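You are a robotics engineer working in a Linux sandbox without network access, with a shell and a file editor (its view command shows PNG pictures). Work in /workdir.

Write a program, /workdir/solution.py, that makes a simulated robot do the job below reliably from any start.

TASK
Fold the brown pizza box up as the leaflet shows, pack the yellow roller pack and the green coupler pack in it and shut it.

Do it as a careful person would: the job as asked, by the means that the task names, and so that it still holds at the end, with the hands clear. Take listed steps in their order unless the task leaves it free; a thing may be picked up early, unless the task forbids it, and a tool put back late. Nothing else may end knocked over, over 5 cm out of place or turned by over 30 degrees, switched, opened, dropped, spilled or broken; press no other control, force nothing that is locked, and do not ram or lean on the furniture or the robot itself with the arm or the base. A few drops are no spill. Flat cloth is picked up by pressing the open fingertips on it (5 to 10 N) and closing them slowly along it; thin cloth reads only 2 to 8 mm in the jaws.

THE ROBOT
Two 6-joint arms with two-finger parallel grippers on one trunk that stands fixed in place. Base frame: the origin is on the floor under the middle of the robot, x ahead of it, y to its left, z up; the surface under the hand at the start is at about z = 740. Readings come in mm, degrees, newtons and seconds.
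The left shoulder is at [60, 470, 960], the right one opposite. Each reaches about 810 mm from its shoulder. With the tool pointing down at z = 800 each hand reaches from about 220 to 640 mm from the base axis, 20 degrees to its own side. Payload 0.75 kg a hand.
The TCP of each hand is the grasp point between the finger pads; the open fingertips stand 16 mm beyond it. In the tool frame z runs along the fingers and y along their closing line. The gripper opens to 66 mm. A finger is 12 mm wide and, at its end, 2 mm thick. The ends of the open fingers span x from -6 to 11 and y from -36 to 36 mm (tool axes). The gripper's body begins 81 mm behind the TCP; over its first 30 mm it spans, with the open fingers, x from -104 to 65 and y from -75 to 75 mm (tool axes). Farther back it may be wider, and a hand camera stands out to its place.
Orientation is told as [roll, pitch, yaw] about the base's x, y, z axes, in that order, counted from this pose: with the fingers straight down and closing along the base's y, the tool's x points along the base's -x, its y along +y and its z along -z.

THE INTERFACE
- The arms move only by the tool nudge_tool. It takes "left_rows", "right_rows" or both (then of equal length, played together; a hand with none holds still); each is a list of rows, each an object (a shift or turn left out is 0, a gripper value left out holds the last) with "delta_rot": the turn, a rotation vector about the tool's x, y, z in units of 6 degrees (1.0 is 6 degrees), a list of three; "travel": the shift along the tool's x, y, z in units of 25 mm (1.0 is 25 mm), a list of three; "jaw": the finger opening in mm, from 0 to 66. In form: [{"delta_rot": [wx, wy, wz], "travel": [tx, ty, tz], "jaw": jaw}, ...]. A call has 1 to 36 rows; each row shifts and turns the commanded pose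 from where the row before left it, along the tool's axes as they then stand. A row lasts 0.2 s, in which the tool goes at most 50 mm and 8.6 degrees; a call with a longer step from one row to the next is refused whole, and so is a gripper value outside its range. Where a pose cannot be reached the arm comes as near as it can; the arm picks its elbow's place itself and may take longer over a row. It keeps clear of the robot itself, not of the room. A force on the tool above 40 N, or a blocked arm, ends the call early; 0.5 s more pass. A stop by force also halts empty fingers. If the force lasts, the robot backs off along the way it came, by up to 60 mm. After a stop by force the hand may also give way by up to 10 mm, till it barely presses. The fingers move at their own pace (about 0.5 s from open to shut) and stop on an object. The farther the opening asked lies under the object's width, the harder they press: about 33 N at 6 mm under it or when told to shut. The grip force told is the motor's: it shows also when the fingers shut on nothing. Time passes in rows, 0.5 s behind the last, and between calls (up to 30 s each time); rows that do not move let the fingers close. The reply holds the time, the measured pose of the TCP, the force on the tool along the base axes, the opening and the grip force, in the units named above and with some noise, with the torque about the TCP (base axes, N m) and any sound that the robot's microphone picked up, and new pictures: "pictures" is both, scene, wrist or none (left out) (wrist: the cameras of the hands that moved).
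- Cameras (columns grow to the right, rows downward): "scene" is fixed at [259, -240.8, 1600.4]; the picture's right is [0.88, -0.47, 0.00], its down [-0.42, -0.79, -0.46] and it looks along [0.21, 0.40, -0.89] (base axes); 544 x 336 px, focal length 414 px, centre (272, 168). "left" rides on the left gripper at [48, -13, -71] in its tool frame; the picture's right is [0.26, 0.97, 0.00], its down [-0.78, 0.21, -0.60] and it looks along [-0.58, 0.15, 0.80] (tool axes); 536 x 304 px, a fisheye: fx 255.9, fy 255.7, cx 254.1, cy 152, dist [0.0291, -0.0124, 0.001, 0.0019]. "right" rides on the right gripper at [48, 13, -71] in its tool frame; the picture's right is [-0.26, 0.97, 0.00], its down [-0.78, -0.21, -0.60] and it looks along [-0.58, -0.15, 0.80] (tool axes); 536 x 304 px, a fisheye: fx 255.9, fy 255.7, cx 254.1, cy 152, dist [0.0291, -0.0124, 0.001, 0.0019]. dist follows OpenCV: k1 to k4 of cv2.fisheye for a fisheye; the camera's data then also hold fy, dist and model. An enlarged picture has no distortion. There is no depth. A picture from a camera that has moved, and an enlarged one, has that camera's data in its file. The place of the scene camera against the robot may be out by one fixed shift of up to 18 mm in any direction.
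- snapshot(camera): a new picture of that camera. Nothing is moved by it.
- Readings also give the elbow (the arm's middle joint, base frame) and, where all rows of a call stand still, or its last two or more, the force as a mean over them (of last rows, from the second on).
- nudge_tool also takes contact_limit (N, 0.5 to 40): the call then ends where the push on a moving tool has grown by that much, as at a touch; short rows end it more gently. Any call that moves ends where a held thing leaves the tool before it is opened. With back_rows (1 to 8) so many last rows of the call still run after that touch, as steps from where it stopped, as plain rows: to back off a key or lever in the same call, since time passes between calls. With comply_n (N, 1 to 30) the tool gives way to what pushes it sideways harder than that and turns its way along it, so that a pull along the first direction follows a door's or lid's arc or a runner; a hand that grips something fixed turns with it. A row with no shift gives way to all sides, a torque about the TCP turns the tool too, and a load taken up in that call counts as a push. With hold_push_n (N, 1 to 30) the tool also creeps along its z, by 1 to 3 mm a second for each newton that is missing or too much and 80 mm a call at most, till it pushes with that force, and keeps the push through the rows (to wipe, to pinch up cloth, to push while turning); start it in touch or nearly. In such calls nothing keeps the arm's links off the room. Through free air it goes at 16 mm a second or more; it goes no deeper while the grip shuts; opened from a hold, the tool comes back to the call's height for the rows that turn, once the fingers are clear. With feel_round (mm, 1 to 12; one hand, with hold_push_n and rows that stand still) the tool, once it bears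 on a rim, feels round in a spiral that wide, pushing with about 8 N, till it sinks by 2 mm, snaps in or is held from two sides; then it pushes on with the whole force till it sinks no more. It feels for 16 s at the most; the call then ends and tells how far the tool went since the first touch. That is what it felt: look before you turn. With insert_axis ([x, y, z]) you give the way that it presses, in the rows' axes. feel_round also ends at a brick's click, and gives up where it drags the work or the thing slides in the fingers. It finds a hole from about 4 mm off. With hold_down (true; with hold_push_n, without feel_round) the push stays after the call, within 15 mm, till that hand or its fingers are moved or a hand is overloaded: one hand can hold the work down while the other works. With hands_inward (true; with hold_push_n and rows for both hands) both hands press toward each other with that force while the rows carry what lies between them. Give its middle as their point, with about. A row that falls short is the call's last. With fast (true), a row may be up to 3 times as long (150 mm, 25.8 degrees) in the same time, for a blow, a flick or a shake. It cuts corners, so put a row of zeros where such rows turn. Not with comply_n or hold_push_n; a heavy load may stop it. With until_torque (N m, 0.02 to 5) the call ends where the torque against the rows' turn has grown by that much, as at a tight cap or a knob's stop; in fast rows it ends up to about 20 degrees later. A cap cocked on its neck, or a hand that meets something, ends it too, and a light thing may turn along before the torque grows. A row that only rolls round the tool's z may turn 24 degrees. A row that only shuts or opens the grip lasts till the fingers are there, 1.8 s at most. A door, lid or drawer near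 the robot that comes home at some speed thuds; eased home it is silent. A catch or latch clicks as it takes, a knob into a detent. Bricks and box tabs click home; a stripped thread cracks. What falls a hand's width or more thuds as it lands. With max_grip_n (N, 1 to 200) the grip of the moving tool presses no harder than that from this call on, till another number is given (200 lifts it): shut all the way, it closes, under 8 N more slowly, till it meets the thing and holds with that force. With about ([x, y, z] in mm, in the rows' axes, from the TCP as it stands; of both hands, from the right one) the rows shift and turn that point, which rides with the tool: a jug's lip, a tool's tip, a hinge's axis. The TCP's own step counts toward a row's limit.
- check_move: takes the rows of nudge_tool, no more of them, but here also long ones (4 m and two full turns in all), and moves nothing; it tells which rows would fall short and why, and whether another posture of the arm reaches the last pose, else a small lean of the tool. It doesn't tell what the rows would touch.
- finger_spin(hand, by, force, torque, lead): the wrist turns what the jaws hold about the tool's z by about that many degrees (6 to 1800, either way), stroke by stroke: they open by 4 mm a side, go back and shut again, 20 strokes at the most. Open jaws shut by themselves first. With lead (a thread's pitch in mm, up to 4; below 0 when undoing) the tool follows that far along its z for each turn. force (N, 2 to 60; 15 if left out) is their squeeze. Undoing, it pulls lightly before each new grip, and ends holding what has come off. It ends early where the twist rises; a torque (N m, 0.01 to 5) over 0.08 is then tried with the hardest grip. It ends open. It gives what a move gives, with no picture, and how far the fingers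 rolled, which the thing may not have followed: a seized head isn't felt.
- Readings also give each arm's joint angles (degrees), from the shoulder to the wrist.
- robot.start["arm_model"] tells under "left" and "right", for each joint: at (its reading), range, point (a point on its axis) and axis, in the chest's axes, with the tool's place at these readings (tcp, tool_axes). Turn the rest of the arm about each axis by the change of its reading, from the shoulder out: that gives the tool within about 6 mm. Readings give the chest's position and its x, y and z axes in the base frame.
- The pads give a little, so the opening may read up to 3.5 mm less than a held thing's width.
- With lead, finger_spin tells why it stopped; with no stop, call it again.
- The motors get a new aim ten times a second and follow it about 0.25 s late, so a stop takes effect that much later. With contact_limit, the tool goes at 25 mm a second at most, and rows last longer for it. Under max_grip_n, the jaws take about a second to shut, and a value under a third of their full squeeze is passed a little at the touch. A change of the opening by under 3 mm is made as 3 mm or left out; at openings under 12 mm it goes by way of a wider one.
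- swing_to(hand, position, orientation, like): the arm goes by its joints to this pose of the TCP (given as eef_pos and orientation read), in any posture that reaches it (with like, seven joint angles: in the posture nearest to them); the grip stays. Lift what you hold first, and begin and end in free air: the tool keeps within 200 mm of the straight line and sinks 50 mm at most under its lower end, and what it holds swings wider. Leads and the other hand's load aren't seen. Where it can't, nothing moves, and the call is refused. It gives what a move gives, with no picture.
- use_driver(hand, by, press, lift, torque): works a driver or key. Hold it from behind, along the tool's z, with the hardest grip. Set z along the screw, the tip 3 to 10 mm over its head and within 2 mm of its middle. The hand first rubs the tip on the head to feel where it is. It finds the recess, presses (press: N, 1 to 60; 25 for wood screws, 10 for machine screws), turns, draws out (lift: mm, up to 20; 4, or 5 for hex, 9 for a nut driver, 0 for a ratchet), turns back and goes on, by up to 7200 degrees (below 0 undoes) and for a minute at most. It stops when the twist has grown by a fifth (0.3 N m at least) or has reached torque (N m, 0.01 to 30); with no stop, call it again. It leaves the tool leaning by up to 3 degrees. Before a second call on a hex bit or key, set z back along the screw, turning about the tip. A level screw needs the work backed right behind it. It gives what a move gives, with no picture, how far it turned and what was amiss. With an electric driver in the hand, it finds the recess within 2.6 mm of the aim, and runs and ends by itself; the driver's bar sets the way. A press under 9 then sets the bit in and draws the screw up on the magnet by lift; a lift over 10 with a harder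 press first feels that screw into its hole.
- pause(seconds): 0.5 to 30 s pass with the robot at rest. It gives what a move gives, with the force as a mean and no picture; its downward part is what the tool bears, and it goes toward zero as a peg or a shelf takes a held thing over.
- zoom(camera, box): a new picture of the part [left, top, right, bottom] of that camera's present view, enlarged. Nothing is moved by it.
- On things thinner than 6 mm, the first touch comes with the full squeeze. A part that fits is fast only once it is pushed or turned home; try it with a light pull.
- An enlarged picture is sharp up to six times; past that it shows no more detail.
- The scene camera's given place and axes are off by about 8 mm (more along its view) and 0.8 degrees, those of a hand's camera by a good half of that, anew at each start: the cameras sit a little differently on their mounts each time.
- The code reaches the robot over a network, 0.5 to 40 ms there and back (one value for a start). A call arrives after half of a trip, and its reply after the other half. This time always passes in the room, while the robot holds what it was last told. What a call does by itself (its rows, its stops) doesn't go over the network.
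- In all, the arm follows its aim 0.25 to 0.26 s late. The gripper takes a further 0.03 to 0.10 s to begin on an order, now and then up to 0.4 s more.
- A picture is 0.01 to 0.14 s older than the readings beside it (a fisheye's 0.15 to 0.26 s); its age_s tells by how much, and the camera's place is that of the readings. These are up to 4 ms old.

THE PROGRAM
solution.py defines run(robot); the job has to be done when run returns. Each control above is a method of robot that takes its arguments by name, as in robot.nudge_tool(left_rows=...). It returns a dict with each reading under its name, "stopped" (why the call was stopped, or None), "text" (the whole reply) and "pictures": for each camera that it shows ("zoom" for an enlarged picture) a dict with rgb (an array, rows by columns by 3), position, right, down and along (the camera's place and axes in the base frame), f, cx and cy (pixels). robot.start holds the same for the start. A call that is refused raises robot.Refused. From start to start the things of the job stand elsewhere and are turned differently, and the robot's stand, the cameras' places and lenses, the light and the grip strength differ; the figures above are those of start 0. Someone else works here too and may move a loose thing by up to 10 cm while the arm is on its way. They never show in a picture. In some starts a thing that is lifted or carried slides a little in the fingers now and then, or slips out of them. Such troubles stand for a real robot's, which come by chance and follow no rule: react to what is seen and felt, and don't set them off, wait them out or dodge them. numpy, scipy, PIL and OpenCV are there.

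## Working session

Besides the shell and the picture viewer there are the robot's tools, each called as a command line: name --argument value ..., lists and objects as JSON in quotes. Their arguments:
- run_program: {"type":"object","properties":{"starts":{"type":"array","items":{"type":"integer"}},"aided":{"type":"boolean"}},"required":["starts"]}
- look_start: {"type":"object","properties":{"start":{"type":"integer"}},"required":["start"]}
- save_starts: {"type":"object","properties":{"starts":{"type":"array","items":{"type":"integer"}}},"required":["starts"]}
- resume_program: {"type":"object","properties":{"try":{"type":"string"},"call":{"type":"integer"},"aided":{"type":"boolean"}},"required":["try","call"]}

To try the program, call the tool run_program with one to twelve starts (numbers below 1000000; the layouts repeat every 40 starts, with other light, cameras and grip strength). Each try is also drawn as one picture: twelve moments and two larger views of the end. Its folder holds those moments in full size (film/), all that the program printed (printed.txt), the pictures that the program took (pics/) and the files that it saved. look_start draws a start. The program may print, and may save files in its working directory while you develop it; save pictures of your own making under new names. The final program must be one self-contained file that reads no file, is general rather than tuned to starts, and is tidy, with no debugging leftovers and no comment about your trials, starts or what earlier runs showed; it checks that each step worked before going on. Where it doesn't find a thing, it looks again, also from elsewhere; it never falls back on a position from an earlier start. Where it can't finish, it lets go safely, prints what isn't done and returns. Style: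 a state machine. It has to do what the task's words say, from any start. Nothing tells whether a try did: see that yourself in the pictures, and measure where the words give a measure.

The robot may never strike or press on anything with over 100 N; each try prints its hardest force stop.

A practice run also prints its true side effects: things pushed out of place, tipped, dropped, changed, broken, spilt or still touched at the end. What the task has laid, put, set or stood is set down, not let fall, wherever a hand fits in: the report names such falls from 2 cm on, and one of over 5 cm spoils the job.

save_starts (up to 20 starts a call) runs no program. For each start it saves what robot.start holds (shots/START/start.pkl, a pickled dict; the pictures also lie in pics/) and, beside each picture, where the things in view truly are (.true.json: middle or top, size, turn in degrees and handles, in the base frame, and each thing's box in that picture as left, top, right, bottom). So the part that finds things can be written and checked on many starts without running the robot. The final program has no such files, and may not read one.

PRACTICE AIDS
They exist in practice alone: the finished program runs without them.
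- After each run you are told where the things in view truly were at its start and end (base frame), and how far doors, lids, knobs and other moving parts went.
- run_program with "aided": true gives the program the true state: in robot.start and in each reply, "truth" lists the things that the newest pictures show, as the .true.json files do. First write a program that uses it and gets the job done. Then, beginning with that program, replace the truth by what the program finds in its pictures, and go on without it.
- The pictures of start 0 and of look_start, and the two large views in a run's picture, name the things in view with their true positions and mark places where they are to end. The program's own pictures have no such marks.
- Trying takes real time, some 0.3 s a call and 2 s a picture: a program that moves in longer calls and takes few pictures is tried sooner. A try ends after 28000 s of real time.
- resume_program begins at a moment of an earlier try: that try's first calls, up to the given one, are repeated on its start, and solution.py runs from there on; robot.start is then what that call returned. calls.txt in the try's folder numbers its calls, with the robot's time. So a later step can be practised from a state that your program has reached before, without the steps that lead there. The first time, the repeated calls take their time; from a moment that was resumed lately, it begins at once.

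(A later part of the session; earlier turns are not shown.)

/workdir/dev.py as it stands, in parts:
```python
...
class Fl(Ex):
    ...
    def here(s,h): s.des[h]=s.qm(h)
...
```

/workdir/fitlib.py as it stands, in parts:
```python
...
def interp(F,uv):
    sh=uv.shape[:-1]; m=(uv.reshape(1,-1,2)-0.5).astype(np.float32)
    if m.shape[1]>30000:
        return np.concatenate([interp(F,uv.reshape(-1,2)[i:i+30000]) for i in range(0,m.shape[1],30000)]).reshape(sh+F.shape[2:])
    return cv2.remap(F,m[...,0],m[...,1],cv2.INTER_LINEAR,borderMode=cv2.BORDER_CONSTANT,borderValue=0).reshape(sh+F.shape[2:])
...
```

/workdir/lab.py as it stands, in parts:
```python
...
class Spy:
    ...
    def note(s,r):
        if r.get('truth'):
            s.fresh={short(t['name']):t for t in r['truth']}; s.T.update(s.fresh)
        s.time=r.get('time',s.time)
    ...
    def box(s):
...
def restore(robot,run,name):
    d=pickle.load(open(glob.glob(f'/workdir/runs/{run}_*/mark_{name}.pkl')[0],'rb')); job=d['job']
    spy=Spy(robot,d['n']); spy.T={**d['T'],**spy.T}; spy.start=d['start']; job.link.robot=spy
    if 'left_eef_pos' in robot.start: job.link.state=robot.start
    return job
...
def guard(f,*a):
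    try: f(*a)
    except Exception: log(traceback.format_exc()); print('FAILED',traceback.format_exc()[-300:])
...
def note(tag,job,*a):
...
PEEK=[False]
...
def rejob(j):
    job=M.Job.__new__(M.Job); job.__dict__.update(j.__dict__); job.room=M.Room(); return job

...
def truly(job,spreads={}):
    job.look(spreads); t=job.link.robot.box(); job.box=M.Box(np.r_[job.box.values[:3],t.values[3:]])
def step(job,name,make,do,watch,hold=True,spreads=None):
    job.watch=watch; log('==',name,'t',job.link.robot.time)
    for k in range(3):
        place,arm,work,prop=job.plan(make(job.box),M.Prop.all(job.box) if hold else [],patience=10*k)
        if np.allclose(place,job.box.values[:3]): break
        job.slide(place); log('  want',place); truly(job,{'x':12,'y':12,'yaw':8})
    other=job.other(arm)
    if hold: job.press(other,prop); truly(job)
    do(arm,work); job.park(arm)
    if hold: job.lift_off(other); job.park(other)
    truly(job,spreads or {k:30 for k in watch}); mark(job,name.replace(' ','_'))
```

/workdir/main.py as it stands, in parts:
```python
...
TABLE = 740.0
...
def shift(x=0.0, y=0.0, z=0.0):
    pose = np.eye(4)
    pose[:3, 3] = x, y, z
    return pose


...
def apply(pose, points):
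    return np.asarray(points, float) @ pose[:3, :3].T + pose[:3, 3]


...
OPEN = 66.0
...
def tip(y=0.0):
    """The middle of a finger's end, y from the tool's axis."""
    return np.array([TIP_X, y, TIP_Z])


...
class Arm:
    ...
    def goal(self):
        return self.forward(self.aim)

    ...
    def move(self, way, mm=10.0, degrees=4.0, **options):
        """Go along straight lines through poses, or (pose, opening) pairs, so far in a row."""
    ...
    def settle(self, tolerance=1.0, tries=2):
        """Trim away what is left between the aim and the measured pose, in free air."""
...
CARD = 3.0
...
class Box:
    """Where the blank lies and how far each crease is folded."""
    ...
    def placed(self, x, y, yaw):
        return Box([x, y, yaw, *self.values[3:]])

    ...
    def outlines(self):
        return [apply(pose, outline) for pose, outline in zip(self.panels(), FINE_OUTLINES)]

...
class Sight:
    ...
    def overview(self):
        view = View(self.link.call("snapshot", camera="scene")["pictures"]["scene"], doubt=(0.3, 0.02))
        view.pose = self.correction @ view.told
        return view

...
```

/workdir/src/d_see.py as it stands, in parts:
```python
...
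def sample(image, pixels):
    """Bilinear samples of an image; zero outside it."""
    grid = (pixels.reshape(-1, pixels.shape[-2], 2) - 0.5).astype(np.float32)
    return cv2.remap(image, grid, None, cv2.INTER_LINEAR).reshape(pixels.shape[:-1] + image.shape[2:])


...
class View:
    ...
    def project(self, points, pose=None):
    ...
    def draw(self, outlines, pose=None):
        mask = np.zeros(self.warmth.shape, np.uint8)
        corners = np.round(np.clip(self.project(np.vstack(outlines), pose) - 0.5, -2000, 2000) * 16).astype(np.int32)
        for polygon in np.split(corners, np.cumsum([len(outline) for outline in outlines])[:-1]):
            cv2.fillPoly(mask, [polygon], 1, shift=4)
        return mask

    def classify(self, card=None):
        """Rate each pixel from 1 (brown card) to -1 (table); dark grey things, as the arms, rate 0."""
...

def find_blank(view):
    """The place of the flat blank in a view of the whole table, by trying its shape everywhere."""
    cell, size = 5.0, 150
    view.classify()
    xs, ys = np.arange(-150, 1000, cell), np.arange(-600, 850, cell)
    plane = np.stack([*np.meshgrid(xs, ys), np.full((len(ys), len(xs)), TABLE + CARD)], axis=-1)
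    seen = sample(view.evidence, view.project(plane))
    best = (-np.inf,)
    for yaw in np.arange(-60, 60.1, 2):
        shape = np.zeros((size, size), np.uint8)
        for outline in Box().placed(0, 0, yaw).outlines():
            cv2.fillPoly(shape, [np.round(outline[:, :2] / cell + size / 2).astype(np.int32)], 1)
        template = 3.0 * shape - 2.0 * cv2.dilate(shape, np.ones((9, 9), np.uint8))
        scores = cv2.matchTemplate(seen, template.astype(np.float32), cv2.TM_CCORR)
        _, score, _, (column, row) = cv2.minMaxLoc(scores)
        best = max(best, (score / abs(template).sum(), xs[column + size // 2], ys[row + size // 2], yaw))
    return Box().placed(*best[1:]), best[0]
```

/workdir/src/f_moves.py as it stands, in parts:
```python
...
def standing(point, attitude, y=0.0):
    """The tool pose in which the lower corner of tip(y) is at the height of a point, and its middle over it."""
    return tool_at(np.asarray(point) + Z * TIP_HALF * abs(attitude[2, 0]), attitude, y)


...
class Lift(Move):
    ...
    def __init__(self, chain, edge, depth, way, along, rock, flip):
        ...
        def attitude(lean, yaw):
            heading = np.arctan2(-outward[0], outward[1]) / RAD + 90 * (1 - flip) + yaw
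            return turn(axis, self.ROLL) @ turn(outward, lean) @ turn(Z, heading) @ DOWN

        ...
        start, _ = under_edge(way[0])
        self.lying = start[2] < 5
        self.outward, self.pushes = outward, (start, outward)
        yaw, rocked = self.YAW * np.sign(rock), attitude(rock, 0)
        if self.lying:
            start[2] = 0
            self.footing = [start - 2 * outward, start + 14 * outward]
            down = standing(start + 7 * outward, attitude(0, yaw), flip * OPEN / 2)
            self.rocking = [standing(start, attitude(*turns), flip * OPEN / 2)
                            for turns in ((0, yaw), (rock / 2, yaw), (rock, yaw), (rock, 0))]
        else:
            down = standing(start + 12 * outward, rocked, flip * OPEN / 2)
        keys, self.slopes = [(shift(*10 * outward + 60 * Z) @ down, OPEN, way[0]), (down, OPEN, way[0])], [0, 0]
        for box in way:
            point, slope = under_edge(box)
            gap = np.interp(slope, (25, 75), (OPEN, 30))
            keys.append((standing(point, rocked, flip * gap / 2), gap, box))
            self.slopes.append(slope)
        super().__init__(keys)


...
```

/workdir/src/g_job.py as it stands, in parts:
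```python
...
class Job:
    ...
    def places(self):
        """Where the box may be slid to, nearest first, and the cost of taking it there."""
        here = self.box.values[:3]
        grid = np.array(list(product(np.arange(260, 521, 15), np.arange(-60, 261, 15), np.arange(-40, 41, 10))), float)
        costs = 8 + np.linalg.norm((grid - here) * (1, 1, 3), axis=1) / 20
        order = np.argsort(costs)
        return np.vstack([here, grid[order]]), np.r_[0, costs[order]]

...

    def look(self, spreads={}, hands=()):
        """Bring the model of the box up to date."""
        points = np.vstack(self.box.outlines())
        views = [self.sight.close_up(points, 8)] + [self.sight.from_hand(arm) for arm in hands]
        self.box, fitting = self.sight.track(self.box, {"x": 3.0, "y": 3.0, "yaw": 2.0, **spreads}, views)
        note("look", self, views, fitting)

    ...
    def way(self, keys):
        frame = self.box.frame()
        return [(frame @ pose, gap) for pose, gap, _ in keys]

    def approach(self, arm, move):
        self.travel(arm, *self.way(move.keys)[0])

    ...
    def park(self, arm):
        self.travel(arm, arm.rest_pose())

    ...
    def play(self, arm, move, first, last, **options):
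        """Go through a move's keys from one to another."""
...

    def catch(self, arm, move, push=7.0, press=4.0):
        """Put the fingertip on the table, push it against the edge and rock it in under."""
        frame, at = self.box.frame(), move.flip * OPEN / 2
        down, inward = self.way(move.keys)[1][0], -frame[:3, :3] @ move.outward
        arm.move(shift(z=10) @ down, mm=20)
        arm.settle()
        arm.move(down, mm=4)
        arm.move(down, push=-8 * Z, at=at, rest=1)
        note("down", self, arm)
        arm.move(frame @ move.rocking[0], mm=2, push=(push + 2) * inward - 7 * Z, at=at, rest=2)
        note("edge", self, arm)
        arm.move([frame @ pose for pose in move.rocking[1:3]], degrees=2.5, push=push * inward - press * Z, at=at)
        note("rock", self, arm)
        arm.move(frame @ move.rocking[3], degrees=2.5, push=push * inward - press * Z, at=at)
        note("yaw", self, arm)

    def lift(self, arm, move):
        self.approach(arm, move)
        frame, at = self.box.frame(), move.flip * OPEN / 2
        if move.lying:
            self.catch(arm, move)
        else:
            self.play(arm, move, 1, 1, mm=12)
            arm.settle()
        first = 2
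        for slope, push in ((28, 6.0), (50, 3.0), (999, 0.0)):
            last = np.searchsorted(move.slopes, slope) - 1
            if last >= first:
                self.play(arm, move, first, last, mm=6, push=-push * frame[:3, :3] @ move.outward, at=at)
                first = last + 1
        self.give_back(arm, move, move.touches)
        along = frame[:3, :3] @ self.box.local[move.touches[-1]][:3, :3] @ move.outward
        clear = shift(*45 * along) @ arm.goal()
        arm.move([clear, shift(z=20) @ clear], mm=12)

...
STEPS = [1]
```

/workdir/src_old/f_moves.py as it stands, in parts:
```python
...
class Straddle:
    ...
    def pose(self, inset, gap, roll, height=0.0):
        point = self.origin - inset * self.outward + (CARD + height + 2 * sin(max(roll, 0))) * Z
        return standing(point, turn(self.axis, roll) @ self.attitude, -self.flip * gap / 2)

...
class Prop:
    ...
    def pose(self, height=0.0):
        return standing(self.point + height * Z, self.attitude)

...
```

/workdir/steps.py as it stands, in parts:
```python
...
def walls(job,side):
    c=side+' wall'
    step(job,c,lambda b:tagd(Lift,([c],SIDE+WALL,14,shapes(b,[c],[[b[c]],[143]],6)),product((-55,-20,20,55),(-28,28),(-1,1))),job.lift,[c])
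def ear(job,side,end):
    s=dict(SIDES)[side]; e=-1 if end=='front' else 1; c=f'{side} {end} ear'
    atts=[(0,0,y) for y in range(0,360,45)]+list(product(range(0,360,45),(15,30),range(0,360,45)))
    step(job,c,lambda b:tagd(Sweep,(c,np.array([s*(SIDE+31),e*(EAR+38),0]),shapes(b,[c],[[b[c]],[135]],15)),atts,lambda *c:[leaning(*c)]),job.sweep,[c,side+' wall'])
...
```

```bash
cd /workdir; python3 - <<'EOF'
p='src/f_moves.py'; s=open(p).read()
s=s.replace('''            self.rocking = [standing(start, attitude(*turns), flip * OPEN / 2)
                            for turns in ((0, yaw), (rock / 2, yaw), (rock, yaw), (rock, 0))]''','''            self.rocking = [standing(start + height * Z, attitude(*turns), flip * OPEN / 2) for height, *turns in
                            ((0, 0, yaw), (0, rock / 2, yaw), (0, rock, yaw), (2, rock, yaw), (5, rock, 0))]''')
s=s.replace('''            gap = np.interp(slope, (25, 75), (OPEN, 30))
''','''            if self.lying and point[2] < 7:
                continue
            gap = np.interp(slope, (25, 75), (OPEN, 30))
''')
open(p,'w').write(s)
p='src/g_job.py'; s=open(p).read()
a=s.index('    def catch(self, arm'); b=s.index("        first = 2\n")
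s=s[:a]+'''    def catch(self, arm, move):
        """Put the fingertip on the table, push it against the edge and rock it in under."""
        frame, at = self.box.frame(), move.flip * OPEN / 2
        down, inward = self.way(move.keys)[1][0], -frame[:3, :3] @ move.outward
        arm.move(shift(z=10) @ down, mm=20)
        arm.settle()
        arm.move(down, mm=4)
        arm.move(down, push=-8 * Z, at=at, rest=1)
        arm.move(frame @ move.rocking[0], mm=2, push=9 * inward - 6 * Z, at=at, rest=2)
        note("edge", self, arm)
        arm.move([frame @ pose for pose in move.rocking[1:3]], degrees=2.5, push=7 * inward - 4 * Z, at=at)
        note("rock", self, arm)
        given = np.clip((apply(arm.pose(), tip(at)) - apply(arm.goal(), tip(at))) @ inward, -2, 7)
        self.box = self.box.placed(*self.box.values[:2] + given * inward[:2], self.box["yaw"])
        arm.move([self.box.frame() @ pose for pose in move.rocking[3:]], mm=1, degrees=2.5, push=5.5 * inward, at=at)
        note("yaw", self, arm)

    def lift(self, arm, move):
        self.approach(arm, move)
        if move.lying:
            self.catch(arm, move)
        else:
            self.play(arm, move, 1, 1, mm=12)
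            arm.settle()
        frame, at = self.box.frame(), move.flip * OPEN / 2
'''+s[b:]
s=s.replace("((28, 6.0), (50, 3.0), (999, 0.0))","((30, 5.5), (50, 3.0), (999, 0.0))")
s=s.replace('''        grid = np.array(list(product(np.arange(260, 521, 15), np.arange(-60, 261, 15), np.arange(-40, 41, 10))), float)''','''        grid = np.array(list(product(np.arange(260, 521, 10), np.arange(-60, 261, 10), [here[2]])), float)''')
s=s.replace('''    def look(self, spreads={}, hands=()):''','''    def locate(self):
        """Find the box anew, wherever near it has gone."""
        self.box, _ = find_box(self.sight.overview(), self.box, 150, 30)
        self.look({"x": 5.0, "y": 5.0})

    def look(self, spreads={}, hands=()):''')
open(p,'w').write(s)
p='src/d_see.py'; s=open(p).read()
a=s.index('def find_blank(view):')
s=s[:a]+'''def find_box(view, box, reach, turns):
    """The box's place in a view of the whole table, by trying its shape at all shifts and turns up to some size."""
    cell, size = 5.0, 170
    view.classify(view.draw(box.outlines()) if reach < 200 else None)
    span = np.arange(-reach - size * cell / 2, reach + size * cell / 2 + 1, cell)
    plane = np.stack([*np.meshgrid(box["x"] + span, box["y"] + span), np.full((len(span),) * 2, TABLE + CARD)], axis=-1)
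    seen = sample(view.evidence, view.project(plane))
    eye, best = view.pose[:3, 3], (-np.inf,)
    for yaw in box["yaw"] + np.arange(-turns, turns + 0.1, 2):
        shape = np.zeros((size, size), np.uint8)
        for outline in box.placed(box["x"], box["y"], yaw).outlines():
            shadow = eye + (outline - eye) * (TABLE + CARD - eye[2]) / (outline[:, 2:] - eye[2])
            cv2.fillPoly(shape, [np.round((shadow[:, :2] - box.values[:2]) / cell + size / 2).astype(np.int32)], 1)
        template = 3.0 * shape - 2.0 * cv2.dilate(shape, np.ones((9, 9), np.uint8))
        _, score, _, cells = cv2.minMaxLoc(cv2.matchTemplate(seen, template.astype(np.float32), cv2.TM_CCORR))
        best = max(best, (score / abs(template).sum(), *box.values[:2] - reach + cell * np.array(cells), yaw))
    return box.placed(*best[1:]), best[0]
'''
open(p,'w').write(s)
p='lab.py'; s=open(p).read()
s=s.replace("truly(job,{'x':12,'y':12,'yaw':8})","job.locate(); truly(job)")
open(p,'w').write(s)
EOF
cat > solution.py <<'EOF'
import sys; sys.path.insert(0,'/workdir')
from steps import *
def run(robot): guard(body,robot)
def body(robot):
    job=rejob(restore(robot,'020','slid')); PEEK[0]=True; STEPS[0]=2
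    job.box=Box(job.box.values)
    for a in job.arms: job.park(a)
    for side in ('far','near'):
        for k in range(3):
            if job.box[side+' wall']<70: walls(job,side)
    if min(job.box['far wall'],job.box['near wall'])<60: return
    for end in ('front','back'):
        for side in ('far','near'): ear(job,side,end)
EOF
```

```text
(no output)
```

resume_program --try "020_start6" --call 69 --aided true

```text
start 6: the program ran to its end; ended at 579 s after 278 calls; force stops 0; side effects: spares board was pushed out of place; picture: runs/029_start6/film.png
truly, at the start (base frame, mm): brown pizza box middle [380.0, 126.0, 741.0], turned -5.0 degrees; yellow roller pack middle [556.0, -203.0, 757.0], turned 99.0 degrees; brown pizza box inside top [381.0, 128.0, 743.0], turned -5.0 degrees; green coupler pack middle [447.0, -221.0, 757.0], turned 99.0 degrees; brown pizza box back wall middle [390.0, 234.0, 741.0], turned to -0.0 degrees (shut 90.0, open 0.0); brown pizza box left back ear middle [272.0, 244.0, 741.0], turned to 0.0 degrees (shut 90.0, open 0.0); brown pizza box left side middle [263.0, 136.0, 741.0], turned to -0.0 degrees (shut 90.0, open 0.0); brown pizza box right back ear middle [507.0, 224.0, 741.0], turned to 0.0 degrees (shut 90.0, open 0.0); brown pizza box right side middle [498.0, 117.0, 741.0], turned to 0.0 degrees (shut 90.0, open 0.0); brown pizza box lid middle [398.0, 337.0, 741.0], turned to 0.0 degrees (shut 90.0, open 0.0); brown pizza box front wall middle [371.0, 19.0, 741.0], turned to -0.0 degrees (shut 90.0, open 0.0); brown pizza box left lid wing middle [291.0, 349.0, 741.0], turned to 0.0 degrees (shut 90.0, open 0.0); brown pizza box left front ear middle [254.0, 29.0, 741.0],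 turned to -0.0 degrees (shut 90.0, open 0.0); brown pizza box right lid wing middle [506.0, 331.0, 741.0], turned to 0.0 degrees (shut 90.0, open 0.0); brown pizza box wall top middle [369.0, -11.0, 741.0], turned to -0.0 degrees (shut 90.0, open 0.0); brown pizza box right front ear middle [489.0, 9.0, 741.0], turned to -0.0 degrees (shut 90.0, open 0.0)
truly, at the end (base frame, mm): brown pizza box middle [430.0, -22.0, 742.0], turned 2.0 degrees; yellow roller pack middle [571.0, -264.0, 757.0], turned 94.0 degrees; brown pizza box inside top [430.0, -21.0, 743.0], turned 2.0 degrees; brown pizza box lid flap middle [421.0, 287.0, 741.0], turned to 0.0 degrees (shut 90.0, open 0.0); brown pizza box left lid wing middle [316.0, 189.0, 742.0], turned to 0.0 degrees (shut 90.0, open 0.0); teal gear motor middle [595.0, -486.0, 758.0], turned -90.0 degrees; small plywood board middle [517.0, -269.0, 744.0], turned 94.0 degrees; cross coupler middle [595.0, -385.0, 753.0], turned -45.0 degrees; brown pizza box inner wall middle [435.0, -190.0, 743.0], turned to 1.3 degrees (shut 90.0, open 0.0); brown pizza box lid middle [424.0, 189.0, 741.0], turned to 0.0 degrees (shut 90.0, open 0.0); brown pizza box left front ear middle [337.0, -133.0, 768.0], turned to 1.2 degrees (shut 90.0, open 0.0); brown pizza box wall top middle [434.0, -161.0, 742.0], turned to 0.9 degrees (shut 90.0, open 0.0)
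truly, parts that move: brown pizza box back wall turns from 90 (shut) to 0 (open) degrees: -0 at the start, -0.1 to 0.9 on the way, -0 at the end; brown pizza box left back ear turns from 90 (shut) to 0 (open) degrees: 0 at the start, -1.3 to 118.6 on the way, 69.4 at the end; brown pizza box left side turns from 90 (shut) to 0 (open) degrees: -0 at the start, -0 to 133.1 on the way, 78.3 at the end; brown pizza box right back ear turns from 90 (shut) to 0 (open) degrees: 0 at the start, 0 to 136.6 on the way, 79.2 at the end; brown pizza box right side turns from 90 (shut) to 0 (open) degrees: 0 at the start, 0 to 129.1 on the way, 65.2 at the end; brown pizza box lid turns from 90 (shut) to 0 (open) degrees: 0 at the start, 0 to 0.1 on the way, 0 at the end; brown pizza box front wall turns from 90 (shut) to 0 (open) degrees: -0 at the start, -3.5 to 0.4 on the way, 0 at the end; brown pizza box left lid wing turns from 90 (shut) to 0 (open) degrees: 0 at the start, 0 to 0 on the way, 0 at the end
```

```bash
cd /workdir; cat $(ls -d runs/* | tail -1)/log.txt
```

```text
== far wall t 123.3
plan 18.4 [380.  190.   -2.2] left (-20, -28, -1) crowd 0.0 hold [-40. -55.] 32.0
  79 slid e [-5  7  0] g 66 [  0. -25.   3.] 0.0 0.1 | FW=0.0
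  want [380.  190.   -2.2]
84 look [378.5 190.9  -3.9] err [ 1.2 -2.7 -0.5] fit 216  | 
85 look [378.5 190.9  -3.9] err [ 1.2 -2.7 -0.5] fit 215  | 
plan 8.9 [378.5 190.9  -3.9] left (-20, -28, -1) crowd 0.0 hold [-40. -55.] 32.0
92 look [377.4 189.5  -3.5] err [ 1.4 -2.7 -0.5] fit 205  | 
  100 edge e [-4  3  0] g 66 | FW=0.0
  102 rock e [-5  2  2] g 66 | FW=-0.0
  104 yaw e [-9 -1 -4] g 66 | FW=-0.0
  106 play e [-12  -3  -5] g 66 [24] | FW=-0.0
  108 play e [-13  -3  -5] g 63 [30] | FW=-0.0
  110 play e [-10  -4  -5] g 54 [42] | FW=-0.0
  112 play e [-8 -2 -5] g 50 [48] | FW=-0.0
  114 play e [ 2 -1 -2] g 30 [95] | FW=-0.0
  116 play e [ 3 -3  3] g 30 [143] | FW=-0.0
124 look [372.2 193.1  -2.5] err [ 1.2 -2.8 -0.5] fit 173 FW=39±0.7 | 
MARK far_wall 124 t 200.0
== far wall t 200.0
plan 7.3 [372.2 193.1  -2.5] left (-20, -28, -1) crowd 0.0 hold [-40. -55.] 32.0
131 look [371.1 191.8  -2. ] err [ 1.3 -2.6 -0.5] fit 204  | 
  139 edge e [-3  6  0] g 66 | FW=0.0
  141 rock e [-3  7  1] g 66 | FW=5.3
  143 yaw e [-2  7 -5] g 66 | FW=7.4
  145 play e [-1  9 -2] g 66 [24] | FW=21
  147 play e [-1  9 -2] g 65 [30] | FW=26
  149 play e [ 1  9 -2] g 55 [42] | FW=36
  151 play e [ 2  9 -2] g 51 [48] | FW=41
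  153 play e [9 8 3] g 31 [95] | FW=79
  155 play e [7 4 7] g 31 [143] | FW=126
163 look [366.9 196.3  -0.5] err [ 1.3 -2.6 -0.6] fit 196 FW=72±0.2 | FW=74
MARK far_wall 163 t 255.6
== near wall t 255.6
plan 39.4 [510.  -30.   -0.5] left (20, 28, -1) crowd 0.0 hold [ 40. -55.] 18.0
  170 slid e [ 7  8 -1] g 66 [ 0. 55.  3.] 32.0 0.5 | NW=0.1
  want [510.  -30.   -0.5]
175 look [514.6 -23.2   3.1] err [ 0.6 -4.2  0.1] fit 143  | FW=73
176 look [514.5 -23.1   3.1] err [ 0.5 -4.1  0.1] fit 146  | FW=73
plan 26.5 [514.5 -23.1   3.1] left (20, 28, -1) crowd 0.0 hold [ 40. -25.] 32.0
183 look [511.4 -24.8   3. ] err [-0.8 -4.8 -0.7] fit 132  | FW=73
  191 edge e [-1 -1  1] g 66 | NW=-0.0
  193 rock e [-1 -1 -3] g 66 | NW=5.3
  195 yaw e [ 0  0 -6] g 66 | NW=7.5
  197 play e [ -4   0 -10] g 66 [24] | NW=14
  199 play e [ -4   0 -11] g 64 [30] | NW=17
  201 play e [ -8  -1 -11] g 55 [42] | NW=26
  203 play e [-10  -1 -12] g 51 [48] | NW=28
  205 play e [-17 -10   2] g 32 [95] | NW=70
  207 play e [ -9 -12   7] g 31 [143] | NW=121
215 look [516.2 -25.    2.9] err [ 0.2 -4.  -0.1] fit 134 NW=86±30.0 | FW=73 NW=70
MARK near_wall 215 t 340.3
== near wall t 340.3
plan 23.9 [516.2 -25.    2.9] left (20, 28, -1) crowd 0.0 hold [ 40. -25.] 32.0
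222 look [513.3 -27.5   2.9] err [-0.9 -5.1 -0.6] fit 107  | FW=73 NW=70
  225 play e [-1 -1  1] g 65 [70] | NW=70
  229 play e [-7 -2  0] g 31 [104] | NW=92
  231 play e [-5 -4  3] g 31 [143] | NW=132
239 look [516.1 -25.7   3.3] err [ 0.1 -4.7 -0.7] fit 162 NW=84±1.6 | FW=73 NW=78
MARK near_wall 239 t 388.1
== far front ear t 388.1
plan 16.6 [420.  -20.    3.3] right (270, 30, 0) crowd 0.0 hold [ 0. 55.] 0.0
  247 slid e [ 1 -4  2] g 66 [-40. -25.   3.] 18.0 0.1 | FFE=0.1 FW=73
  want [420.  -20.    3.3]
252 look [428.5 -26.6   0.9] err [ 0.5 -3.6 -0.1] fit 135  | FW=73 NW=78
253 look [428.5 -26.6   0.9] err [ 0.5 -3.6 -0.1] fit 133  | FW=73 NW=78
plan 5.3 [428.5 -26.6   0.9] right (270, 30, 0) crowd 0.0 hold [-40.  55.] 18.0
260 look [428.3 -26.6   0.8] err [ 0.7 -3.2 -0.2] fit 118  | FW=73 NW=78
  263 play e [-1  0 -2] g 0 [0] | FFE=0.1 FW=73
  267 play e [ 4 -5 -1] g 0 [60] | FFE=41 FW=82
  269 play e [0 1 4] g 0 [135] | FFE=133 FW=64
277 look [427.2 -27.    0.5] err [-0.8 -4.  -0.5] fit 141 FW=62±0.4 FFE=130±14.7 | FW=64 FFE=78 NW=78
MARK far_front_ear 277 t 457.2
== near front ear t 457.2
plan 6.1 [427.2 -27.    0.5] right (180, 15, 90) crowd 0.0 hold [40. 55.] 18.0
284 look [426.7 -25.5   0.5] err [-0.1 -3.1 -0.4] fit 99  | FW=64 FFE=78 NW=78
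  287 play e [4 5 5] g 0 [0] | NFE=-0.2 NW=78
  290 play e [-7 -2 -2] g 0 [67] | NFE=13 NW=110 tilt=1
  292 play e [-2 -2  0] g 0 [135] | NFE=0.2 NW=129
300 look [429.3 -25.    1. ] err [-0.7 -3.  -1. ] fit 142 NW=78±30.0 NFE=81±30.0 | FW=64 FFE=78 NW=78
MARK near_front_ear 300 t 497.1
== far back ear t 497.1
plan 9.5 [429.3 -25.    1. ] left (90, 30, 90) crowd 0.0 hold [  0. -55.] 0.0
307 look [428.8 -25.4   0.9] err [-1.  -3.8 -0.6] fit 117  | FW=64 FFE=78 NW=78
  310 play e [1 1 4] g 0 [0] | FBE=0.0 FW=64
  314 play e [ 3  6 -6] g 0 [60] | FBE=38 FW=82
  316 play e [ 0  1 -1] g 0 [135] | FBE=136 FW=65
324 look [428.8 -25.    0.9] err [-1.2 -3.  -0.1] fit 138 FW=63±0.4 FBE=79±2.3 | FW=65 FFE=78 FBE=79 NW=78
MARK far_back_ear 324 t 538.0
== near back ear t 538.0
plan 3.8 [428.8 -25.    0.9] left (180, 15, 45) crowd 0.0 hold [ 40. -55.] 0.0
331 look [428.8 -25.2   0.9] err [-1.  -3.6 -0.6] fit 136  | FW=65 FFE=78 FBE=79 NW=78
  334 play e [ 0 -2  0] g 0 [-1] | NBE=-1.2 NW=78
  337 play e [-2  1 -2] g 0 [67] | NBE=44 NW=90
  339 play e [ 8 13  0] g 0 [135] | NBE=117 NW=92
347 look [430.4 -25.3   1.3] err [ 0.4 -3.3 -0.7] fit 126 NW=75±1.4 NBE=70±26.5 | FW=65 FFE=78 FBE=79 NW=78 NBE=69
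MARK near_back_ear 347 t 578.8
```

```bash
cd /workdir && ls && wc -l src/* lab.py steps.py && cat src/a_geom.py src/b_arm.py
```

```text
__pycache__
build.py
cal6.pkl
cal6b.pkl
dev.py
fitlib.py
kin.py
lab.py
main.py
mont.py
pics
runs
shots
solution.py
src
src_old
start0
steps.py
t1.py
t2.py
t3.py
t4.py
t5.py
t6.py
t7.py
t8.py
t9.py
util.py
view
   84 src/a_geom.py
  238 src/b_arm.py
  148 src/c_card.py
  231 src/d_see.py
  139 src/e_sight.py
  217 src/f_moves.py
  303 src/g_job.py
   99 lab.py
   24 steps.py
 1483 total
"""Fold a pizza box from its flat blank, pack two packs in it and shut the lid.

Units are mm, degrees and newtons; poses are 4 x 4 matrices. The box frame lies on the table under the
middle of the box's floor, with x toward the far side wall and y toward the lid.
"""
from functools import cached_property
from itertools import combinations, product

import cv2
import numpy as np
from scipy.optimize import least_squares
from scipy.spatial import ConvexHull
from scipy.spatial.transform import Rotation

RAD = np.pi / 180
TABLE = 740.0
X, Y, Z = np.eye(3)


class Failure(Exception):
    """A step that cannot be finished."""


# ---------------------------------------------------------------- geometry

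def sin(angle):
    return np.sin(angle * RAD)


def cos(angle):
    return np.cos(angle * RAD)


def unit(v):
    return v / (np.linalg.norm(v, axis=-1, keepdims=True) + 1e-12)


def shift(x=0.0, y=0.0, z=0.0):
    pose = np.eye(4)
    pose[:3, 3] = x, y, z
    return pose


def turn(axis, angle):
    """Rotation about a unit axis through the origin."""
    x, y, z = axis
    cross = np.array([[0, -z, y], [z, 0, -x], [-y, x, 0]])
    pose = np.eye(4)
    pose[:3, :3] += sin(angle) * cross + (1 - cos(angle)) * cross @ cross
    return pose


def twist(v):
    """Pose from a shift and a rotation vector."""
    return shift(*v[:3]) @ turn(unit(v[3:]), np.linalg.norm(v[3:]))


def untwist(pose):
    return np.r_[pose[:3, 3], Rotation.from_matrix(pose[:3, :3]).as_rotvec() / RAD]


def invert(pose):
    return np.linalg.inv(pose)


def apply(pose, points):
    return np.asarray(points, float) @ pose[:3, :3].T + pose[:3, 3]


def blend(a, b, share):
    return a @ twist(share * untwist(invert(a) @ b))


def steps(a, b, size):
    """Values from a to b, both included, at most size apart."""
    return np.linspace(a, b, 1 + max(1, int(np.ceil(abs(b - a) / size))))


DOWN = np.diag([-1.0, 1.0, -1.0, 1.0])


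def leaning(toward, lean, yaw):
    """A tool that points down, yawed, with its top leant toward a compass direction."""
    return turn((-sin(toward), cos(toward), 0), lean) @ turn(Z, yaw) @ DOWN


# ---------------------------------------------------------------- arms

UPPER_ARM = np.array([59.55, 0.0, 300.0])
FOREARM, HAND = 300.0, 199.7
FLANGE = turn(Y, 90)
LOWEST = np.array([-170, -95, 26, -165, 18, -168])
HIGHEST = np.array([170, 67, 162, 165, 120, 168])
EASY_LOW = np.array([-170, -60, 52, -120, 33, -145])
EASY_HIGH = np.array([170, 60, 140, 120, 105, 145])
STIFFNESS = np.array([130, 265, 227, 30, 37, 10]) * RAD * 1000    # N mm for a degree
FRICTION = np.array([0.15, 0.66, 0.37, 0.2, 0.19, 0.12])          # how far a moving joint trails its command
PLAY = 0.28 * FRICTION                                            # how far a link trails its motor
SAG = np.array([0, -0.9, -0.37, 0, 0, 0])
OPEN = 66.0
TIP_X, TIP_Z, TIP_HALF = 4.2, 16.0, 5.8                           # the fingers' ends in the tool frame


def tip(y=0.0):
    """The middle of a finger's end, y from the tool's axis."""
    return np.array([TIP_X, y, TIP_Z])


def tool_at(point, attitude, y=0.0):
    """The tool pose with this attitude that puts tip(y) at a point."""
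    return shift(*point) @ attitude @ shift(*-tip(y))


class Arm:
    """One arm, moved in true joint angles: its calibration, sag, friction and load are fed forward."""

    def __init__(self, link, name):
        self.link, self.name = link, name
        self.side = 1 if name == "right" else -1
        self.shoulder = np.array([60.0, -470.0 * self.side, 960.0])
        self.offset = np.zeros(6)       # true joint angles less the readings
        self.camera = invert(self.reading()) @ View(link.state["pictures"][name]).told
        self.mount = np.zeros(6)        # twist of the camera from that told place
        self.blind = None               # pixels of the camera that the open fingers hide
        self.trim = SAG.copy()
        self.drag = np.zeros(6)         # sense of each joint's last motion
        self.load = np.zeros(6)
        self.jaw = OPEN
        self.command = self.reading()
        self.aim = self.inverse(self.command)

    def chain(self, q):
        """The frames of the six joints and of the tool."""
        s = self.side
        frames = [shift(*self.shoulder) @ turn(Z, s * q[0])]
        for step in (turn(Y, q[1]), shift(*UPPER_ARM) @ turn(Y, q[2] - 90), shift(FOREARM) @ turn(X, s * q[3]),
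                     turn(Y, q[4]), turn(X, s * q[5]), shift(HAND) @ FLANGE):
            frames.append(frames[-1] @ step)
        return frames

    def forward(self, q):
        return self.chain(q)[-1]

    def inverse(self, poses):
        """Joint angles for one or many tool poses; not a number beyond the arm's length."""
        wrist = poses[..., :3, 3] - HAND * poses[..., :3, 2] - self.shoulder
        upper, span = np.linalg.norm(UPPER_ARM), np.linalg.norm(wrist, axis=-1)
        span = np.where((span < upper + FOREARM) & (span > 50), span, np.nan)
        crook = np.arctan2(UPPER_ARM[0], UPPER_ARM[2]) / RAD
        rise = np.arccos((upper ** 2 + span ** 2 - FOREARM ** 2) / (2 * upper * span)) / RAD
        bend = np.arccos((upper ** 2 + FOREARM ** 2 - span ** 2) / (2 * upper * FOREARM)) / RAD
        waist = np.arctan2(wrist[..., 1], wrist[..., 0]) / RAD
        lift = np.arccos(wrist[..., 2] / span) / RAD - rise - crook
        elbow = 180 - bend + crook
        pitch = lift + elbow - 90
        along = np.stack([cos(waist) * cos(pitch), sin(waist) * cos(pitch), -sin(pitch)], axis=-1)
        across = np.stack([-sin(waist), cos(waist), 0 * waist], axis=-1)
        m = np.stack([along, across, np.cross(along, across)], axis=-2) @ poses[..., :3, :3]
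        return np.stack([self.side * waist, lift, elbow, self.side * np.arctan2(m[..., 1, 2], -m[..., 2, 2]) / RAD,
                         np.arccos(np.clip(m[..., 0, 2], -1, 1)) / RAD,
                         self.side * np.arctan2(m[..., 0, 1], -m[..., 0, 0]) / RAD], axis=-1)

    def strain(self, poses):
        """How awkward each series of tool poses is; infinite where the arm cannot go through it."""
        q = self.inverse(poses) - self.offset
        possible = ((q > LOWEST) & (q < HIGHEST)).all(axis=(-2, -1))
        possible &= (abs(np.diff(q, axis=-2)) < 110).all(axis=(-2, -1))
        excess = np.maximum(0, np.maximum(EASY_LOW - q, q - EASY_HIGH)).sum(axis=-1).max(axis=-1)
        return np.where(possible, excess, np.inf)

    def torques(self, q, wrench):
        """Joint torques for a force and a moment about the TCP."""
        frames = self.chain(q)
        axes = np.array([f[:3, k] for f, k in zip(frames, (2, 1, 1, 0, 1, 0))])
        axes[[0, 3, 5]] *= self.side
        levers = frames[-1][:3, 3] - np.array([f[:3, 3] for f in frames[:6]])
        return np.cross(axes, levers) @ wrench[:3] + axes @ wrench[3:]

    def reading(self):
        roll, pitch, yaw = self.link.state[self.name + "_orientation"]
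        return shift(*self.link.state[self.name + "_eef_pos"]) @ turn(Z, yaw) @ turn(Y, pitch) @ turn(X, roll) @ DOWN

    def joints(self):
        """The true joint angles, from the readings."""
        read = self.inverse(self.reading())
        effort = (self.inverse(self.command) - read - SAG) / FRICTION
        return read + self.offset - PLAY * np.clip(effort, -1, 1)

    def pose(self):
        return self.forward(self.joints())

    def eye(self, pose):
        return pose @ self.camera @ twist(self.mount)

    def rest_pose(self):
        return shift(self.shoulder[0] + 230, self.shoulder[1], TABLE + 270) @ DOWN

    def goal(self):
        return self.forward(self.aim)

    def gap(self):
        return self.link.state[self.name + "_finger_gap"]

    def force(self):
        return np.array(self.link.state[self.name + "_contact_force"])

    def anchor(self, pose):
        """Swing to a pose as it is read, which makes the commanded pose known."""
        angles = Rotation.from_matrix((pose @ DOWN)[:3, :3]).as_euler("xyz", degrees=True)
        self.link.call("swing_to", hand=self.name, position=pose[:3, 3].tolist(), orientation=angles.tolist())
        self.command, self.trim, self.drag, self.load = pose, SAG.copy(), np.zeros(6), np.zeros(6)
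        self.aim = self.joints()

    def send(self, targets, **options):
        """Command a list of (joint readings, opening), a row each; steps too long for a row are split."""
        rows, poses, pose = [], [], self.command
        for q, jaw in targets:
            start, end = pose, self.forward(q)
            step = untwist(invert(start) @ end)
            count = int(max(np.linalg.norm(step[:3]) / 48, np.linalg.norm(step[3:]) / 8.4)) + 1
            for k in range(1, count + 1):
                before, pose = pose, blend(start, end, k / count)
                step = untwist(invert(before) @ pose)
                rows.append({"travel": (step[:3] / 25).tolist(), "delta_rot": (step[3:] / 6).tolist(),
                             "jaw": float(np.clip(jaw, 0, OPEN))})
                poses.append(pose)
        for first in range(0, len(rows), 36):
            reply = self.link.call("nudge_tool", **{self.name + "_rows": rows[first:first + 36]}, **options)
            self.command, self.jaw = poses[first:first + 36][-1], rows[first:first + 36][-1]["jaw"]
            if reply["stopped"]:
                self.command = self.reading()
                self.aim, self.load = self.joints(), np.zeros(6)
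                return False
        return True

    def feed(self, q):
        return q - self.offset + self.trim + (FRICTION + PLAY) * self.drag + self.torques(q, self.load) / STIFFNESS

    def follow(self, path, push=(0, 0, 0), at=0.0, rest=0, **options):
        """Play a list of (true joint angles, opening), pushing with a force at tip(at) all the while."""
        if not np.isfinite([q for q, _ in path]).all():
            raise Failure(f"the {self.name} hand cannot reach far enough")
        targets, start = [], self.load
        for k, (q, jaw) in enumerate(path):
            motion = q - self.aim
            if abs(motion).max() > 1e-3:
                self.drag = np.tanh(motion / max(0.02, 0.06 * abs(motion).max()))
            wrench = np.r_[push, np.cross(self.forward(q)[:3, :3] @ tip(at), push)]
            self.load = start + (wrench - start) * min(1.0, (k + 1) / min(2, len(path)))
            self.aim = q
            targets.append((self.feed(q), jaw))
        return self.send(targets + targets[-1:] * rest, **options)

    def move(self, way, mm=10.0, degrees=4.0, **options):
        """Go along straight lines through poses, or (pose, opening) pairs, so far in a row."""
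        path, pose, jaw = [], self.goal(), self.jaw
        for item in way if isinstance(way, list) else [way]:
            end, end_jaw = item if isinstance(item, tuple) else (item, jaw)
            step = untwist(invert(pose) @ end)
            count = int(max(np.linalg.norm(step[:3]) / mm, np.linalg.norm(step[3:]) / degrees) - 1e-3) + 1
            for share in np.arange(1, count + 1) / count:
                q = self.inverse(blend(pose, end, share))
                path.append((q, jaw + share * (end_jaw - jaw)))
            pose, jaw = end, end_jaw
        return self.follow(path, **options)

    def grip(self, jaw, rows=3, **options):
        return self.send([(self.inverse(self.command), jaw)] * rows, **options)

    def settle(self, tolerance=1.0, tries=2):
        """Trim away what is left between the aim and the measured pose, in free air."""
        for _ in range(tries):
            error = self.aim - self.joints()
            miss = untwist(invert(self.pose()) @ self.goal())
            if np.linalg.norm(miss[:3]) < tolerance and np.linalg.norm(miss[3:]) < 0.4 * tolerance:
                return
            sense = np.where(abs(error) > 0.06, np.sign(error), self.drag)
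            onward = sense * self.drag > 0.5
            self.trim += np.where(onward | (abs(self.drag) < 0.5), 0.8, 0.5) * error
            self.drag = np.where(onward, sense, 0.8 * sense)
            self.send([(self.feed(self.aim), self.jaw)])

    def raised(self, q, height):
        """The joints with the tool lifted to a height over the table, drawn in where the arm is too short."""
        pose = self.forward(q)
        if pose[2, 3] >= TABLE + height:
            return q
        pose[2, 3] = TABLE + height
        while not self.inverse(pose)[2] > 24:
            pose[:2, 3] += 3 * unit(self.shoulder[:2] - pose[:2, 3])
        return self.inverse(pose)

    def route(self, start, end, height):
        """Joint angles for each row of a way up to a height, across by the joints and down."""
        up, over = self.raised(start, height), self.raised(end, height)
        path = []
        for a, b, floor in ((start, up, 0), (up, over, height), (over, end, 0)):
            first, last = self.forward(a), self.forward(b)
            count = int(np.ceil(max(abs(b - a).max() / 7.5, np.linalg.norm((last - first)[:3, 3]) / 30) - 1e-3))
            for share in np.arange(1, count + 1) / max(count, 1):
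                path.append(self.raised(a + share * (b - a), floor) if floor else self.inverse(blend(first, last, share)))
        return path or [end]

    def travel(self, path, jaw=OPEN):
        if not self.follow([(q, jaw) for q in path], rest=1):
            raise Failure(f"the {self.name} arm was stopped on its way")

    def go(self, pose, height):
        self.travel(self.route(self.aim, self.inverse(pose), height))


class Link:
    """The robot's controls and its latest readings."""

    def __init__(self, robot):
        self.robot, self.state = robot, robot.start

    def call(self, control, **arguments):
        reply = getattr(self.robot, control)(**arguments)
        if "left_eef_pos" in reply:
            self.state = reply
        return reply
```

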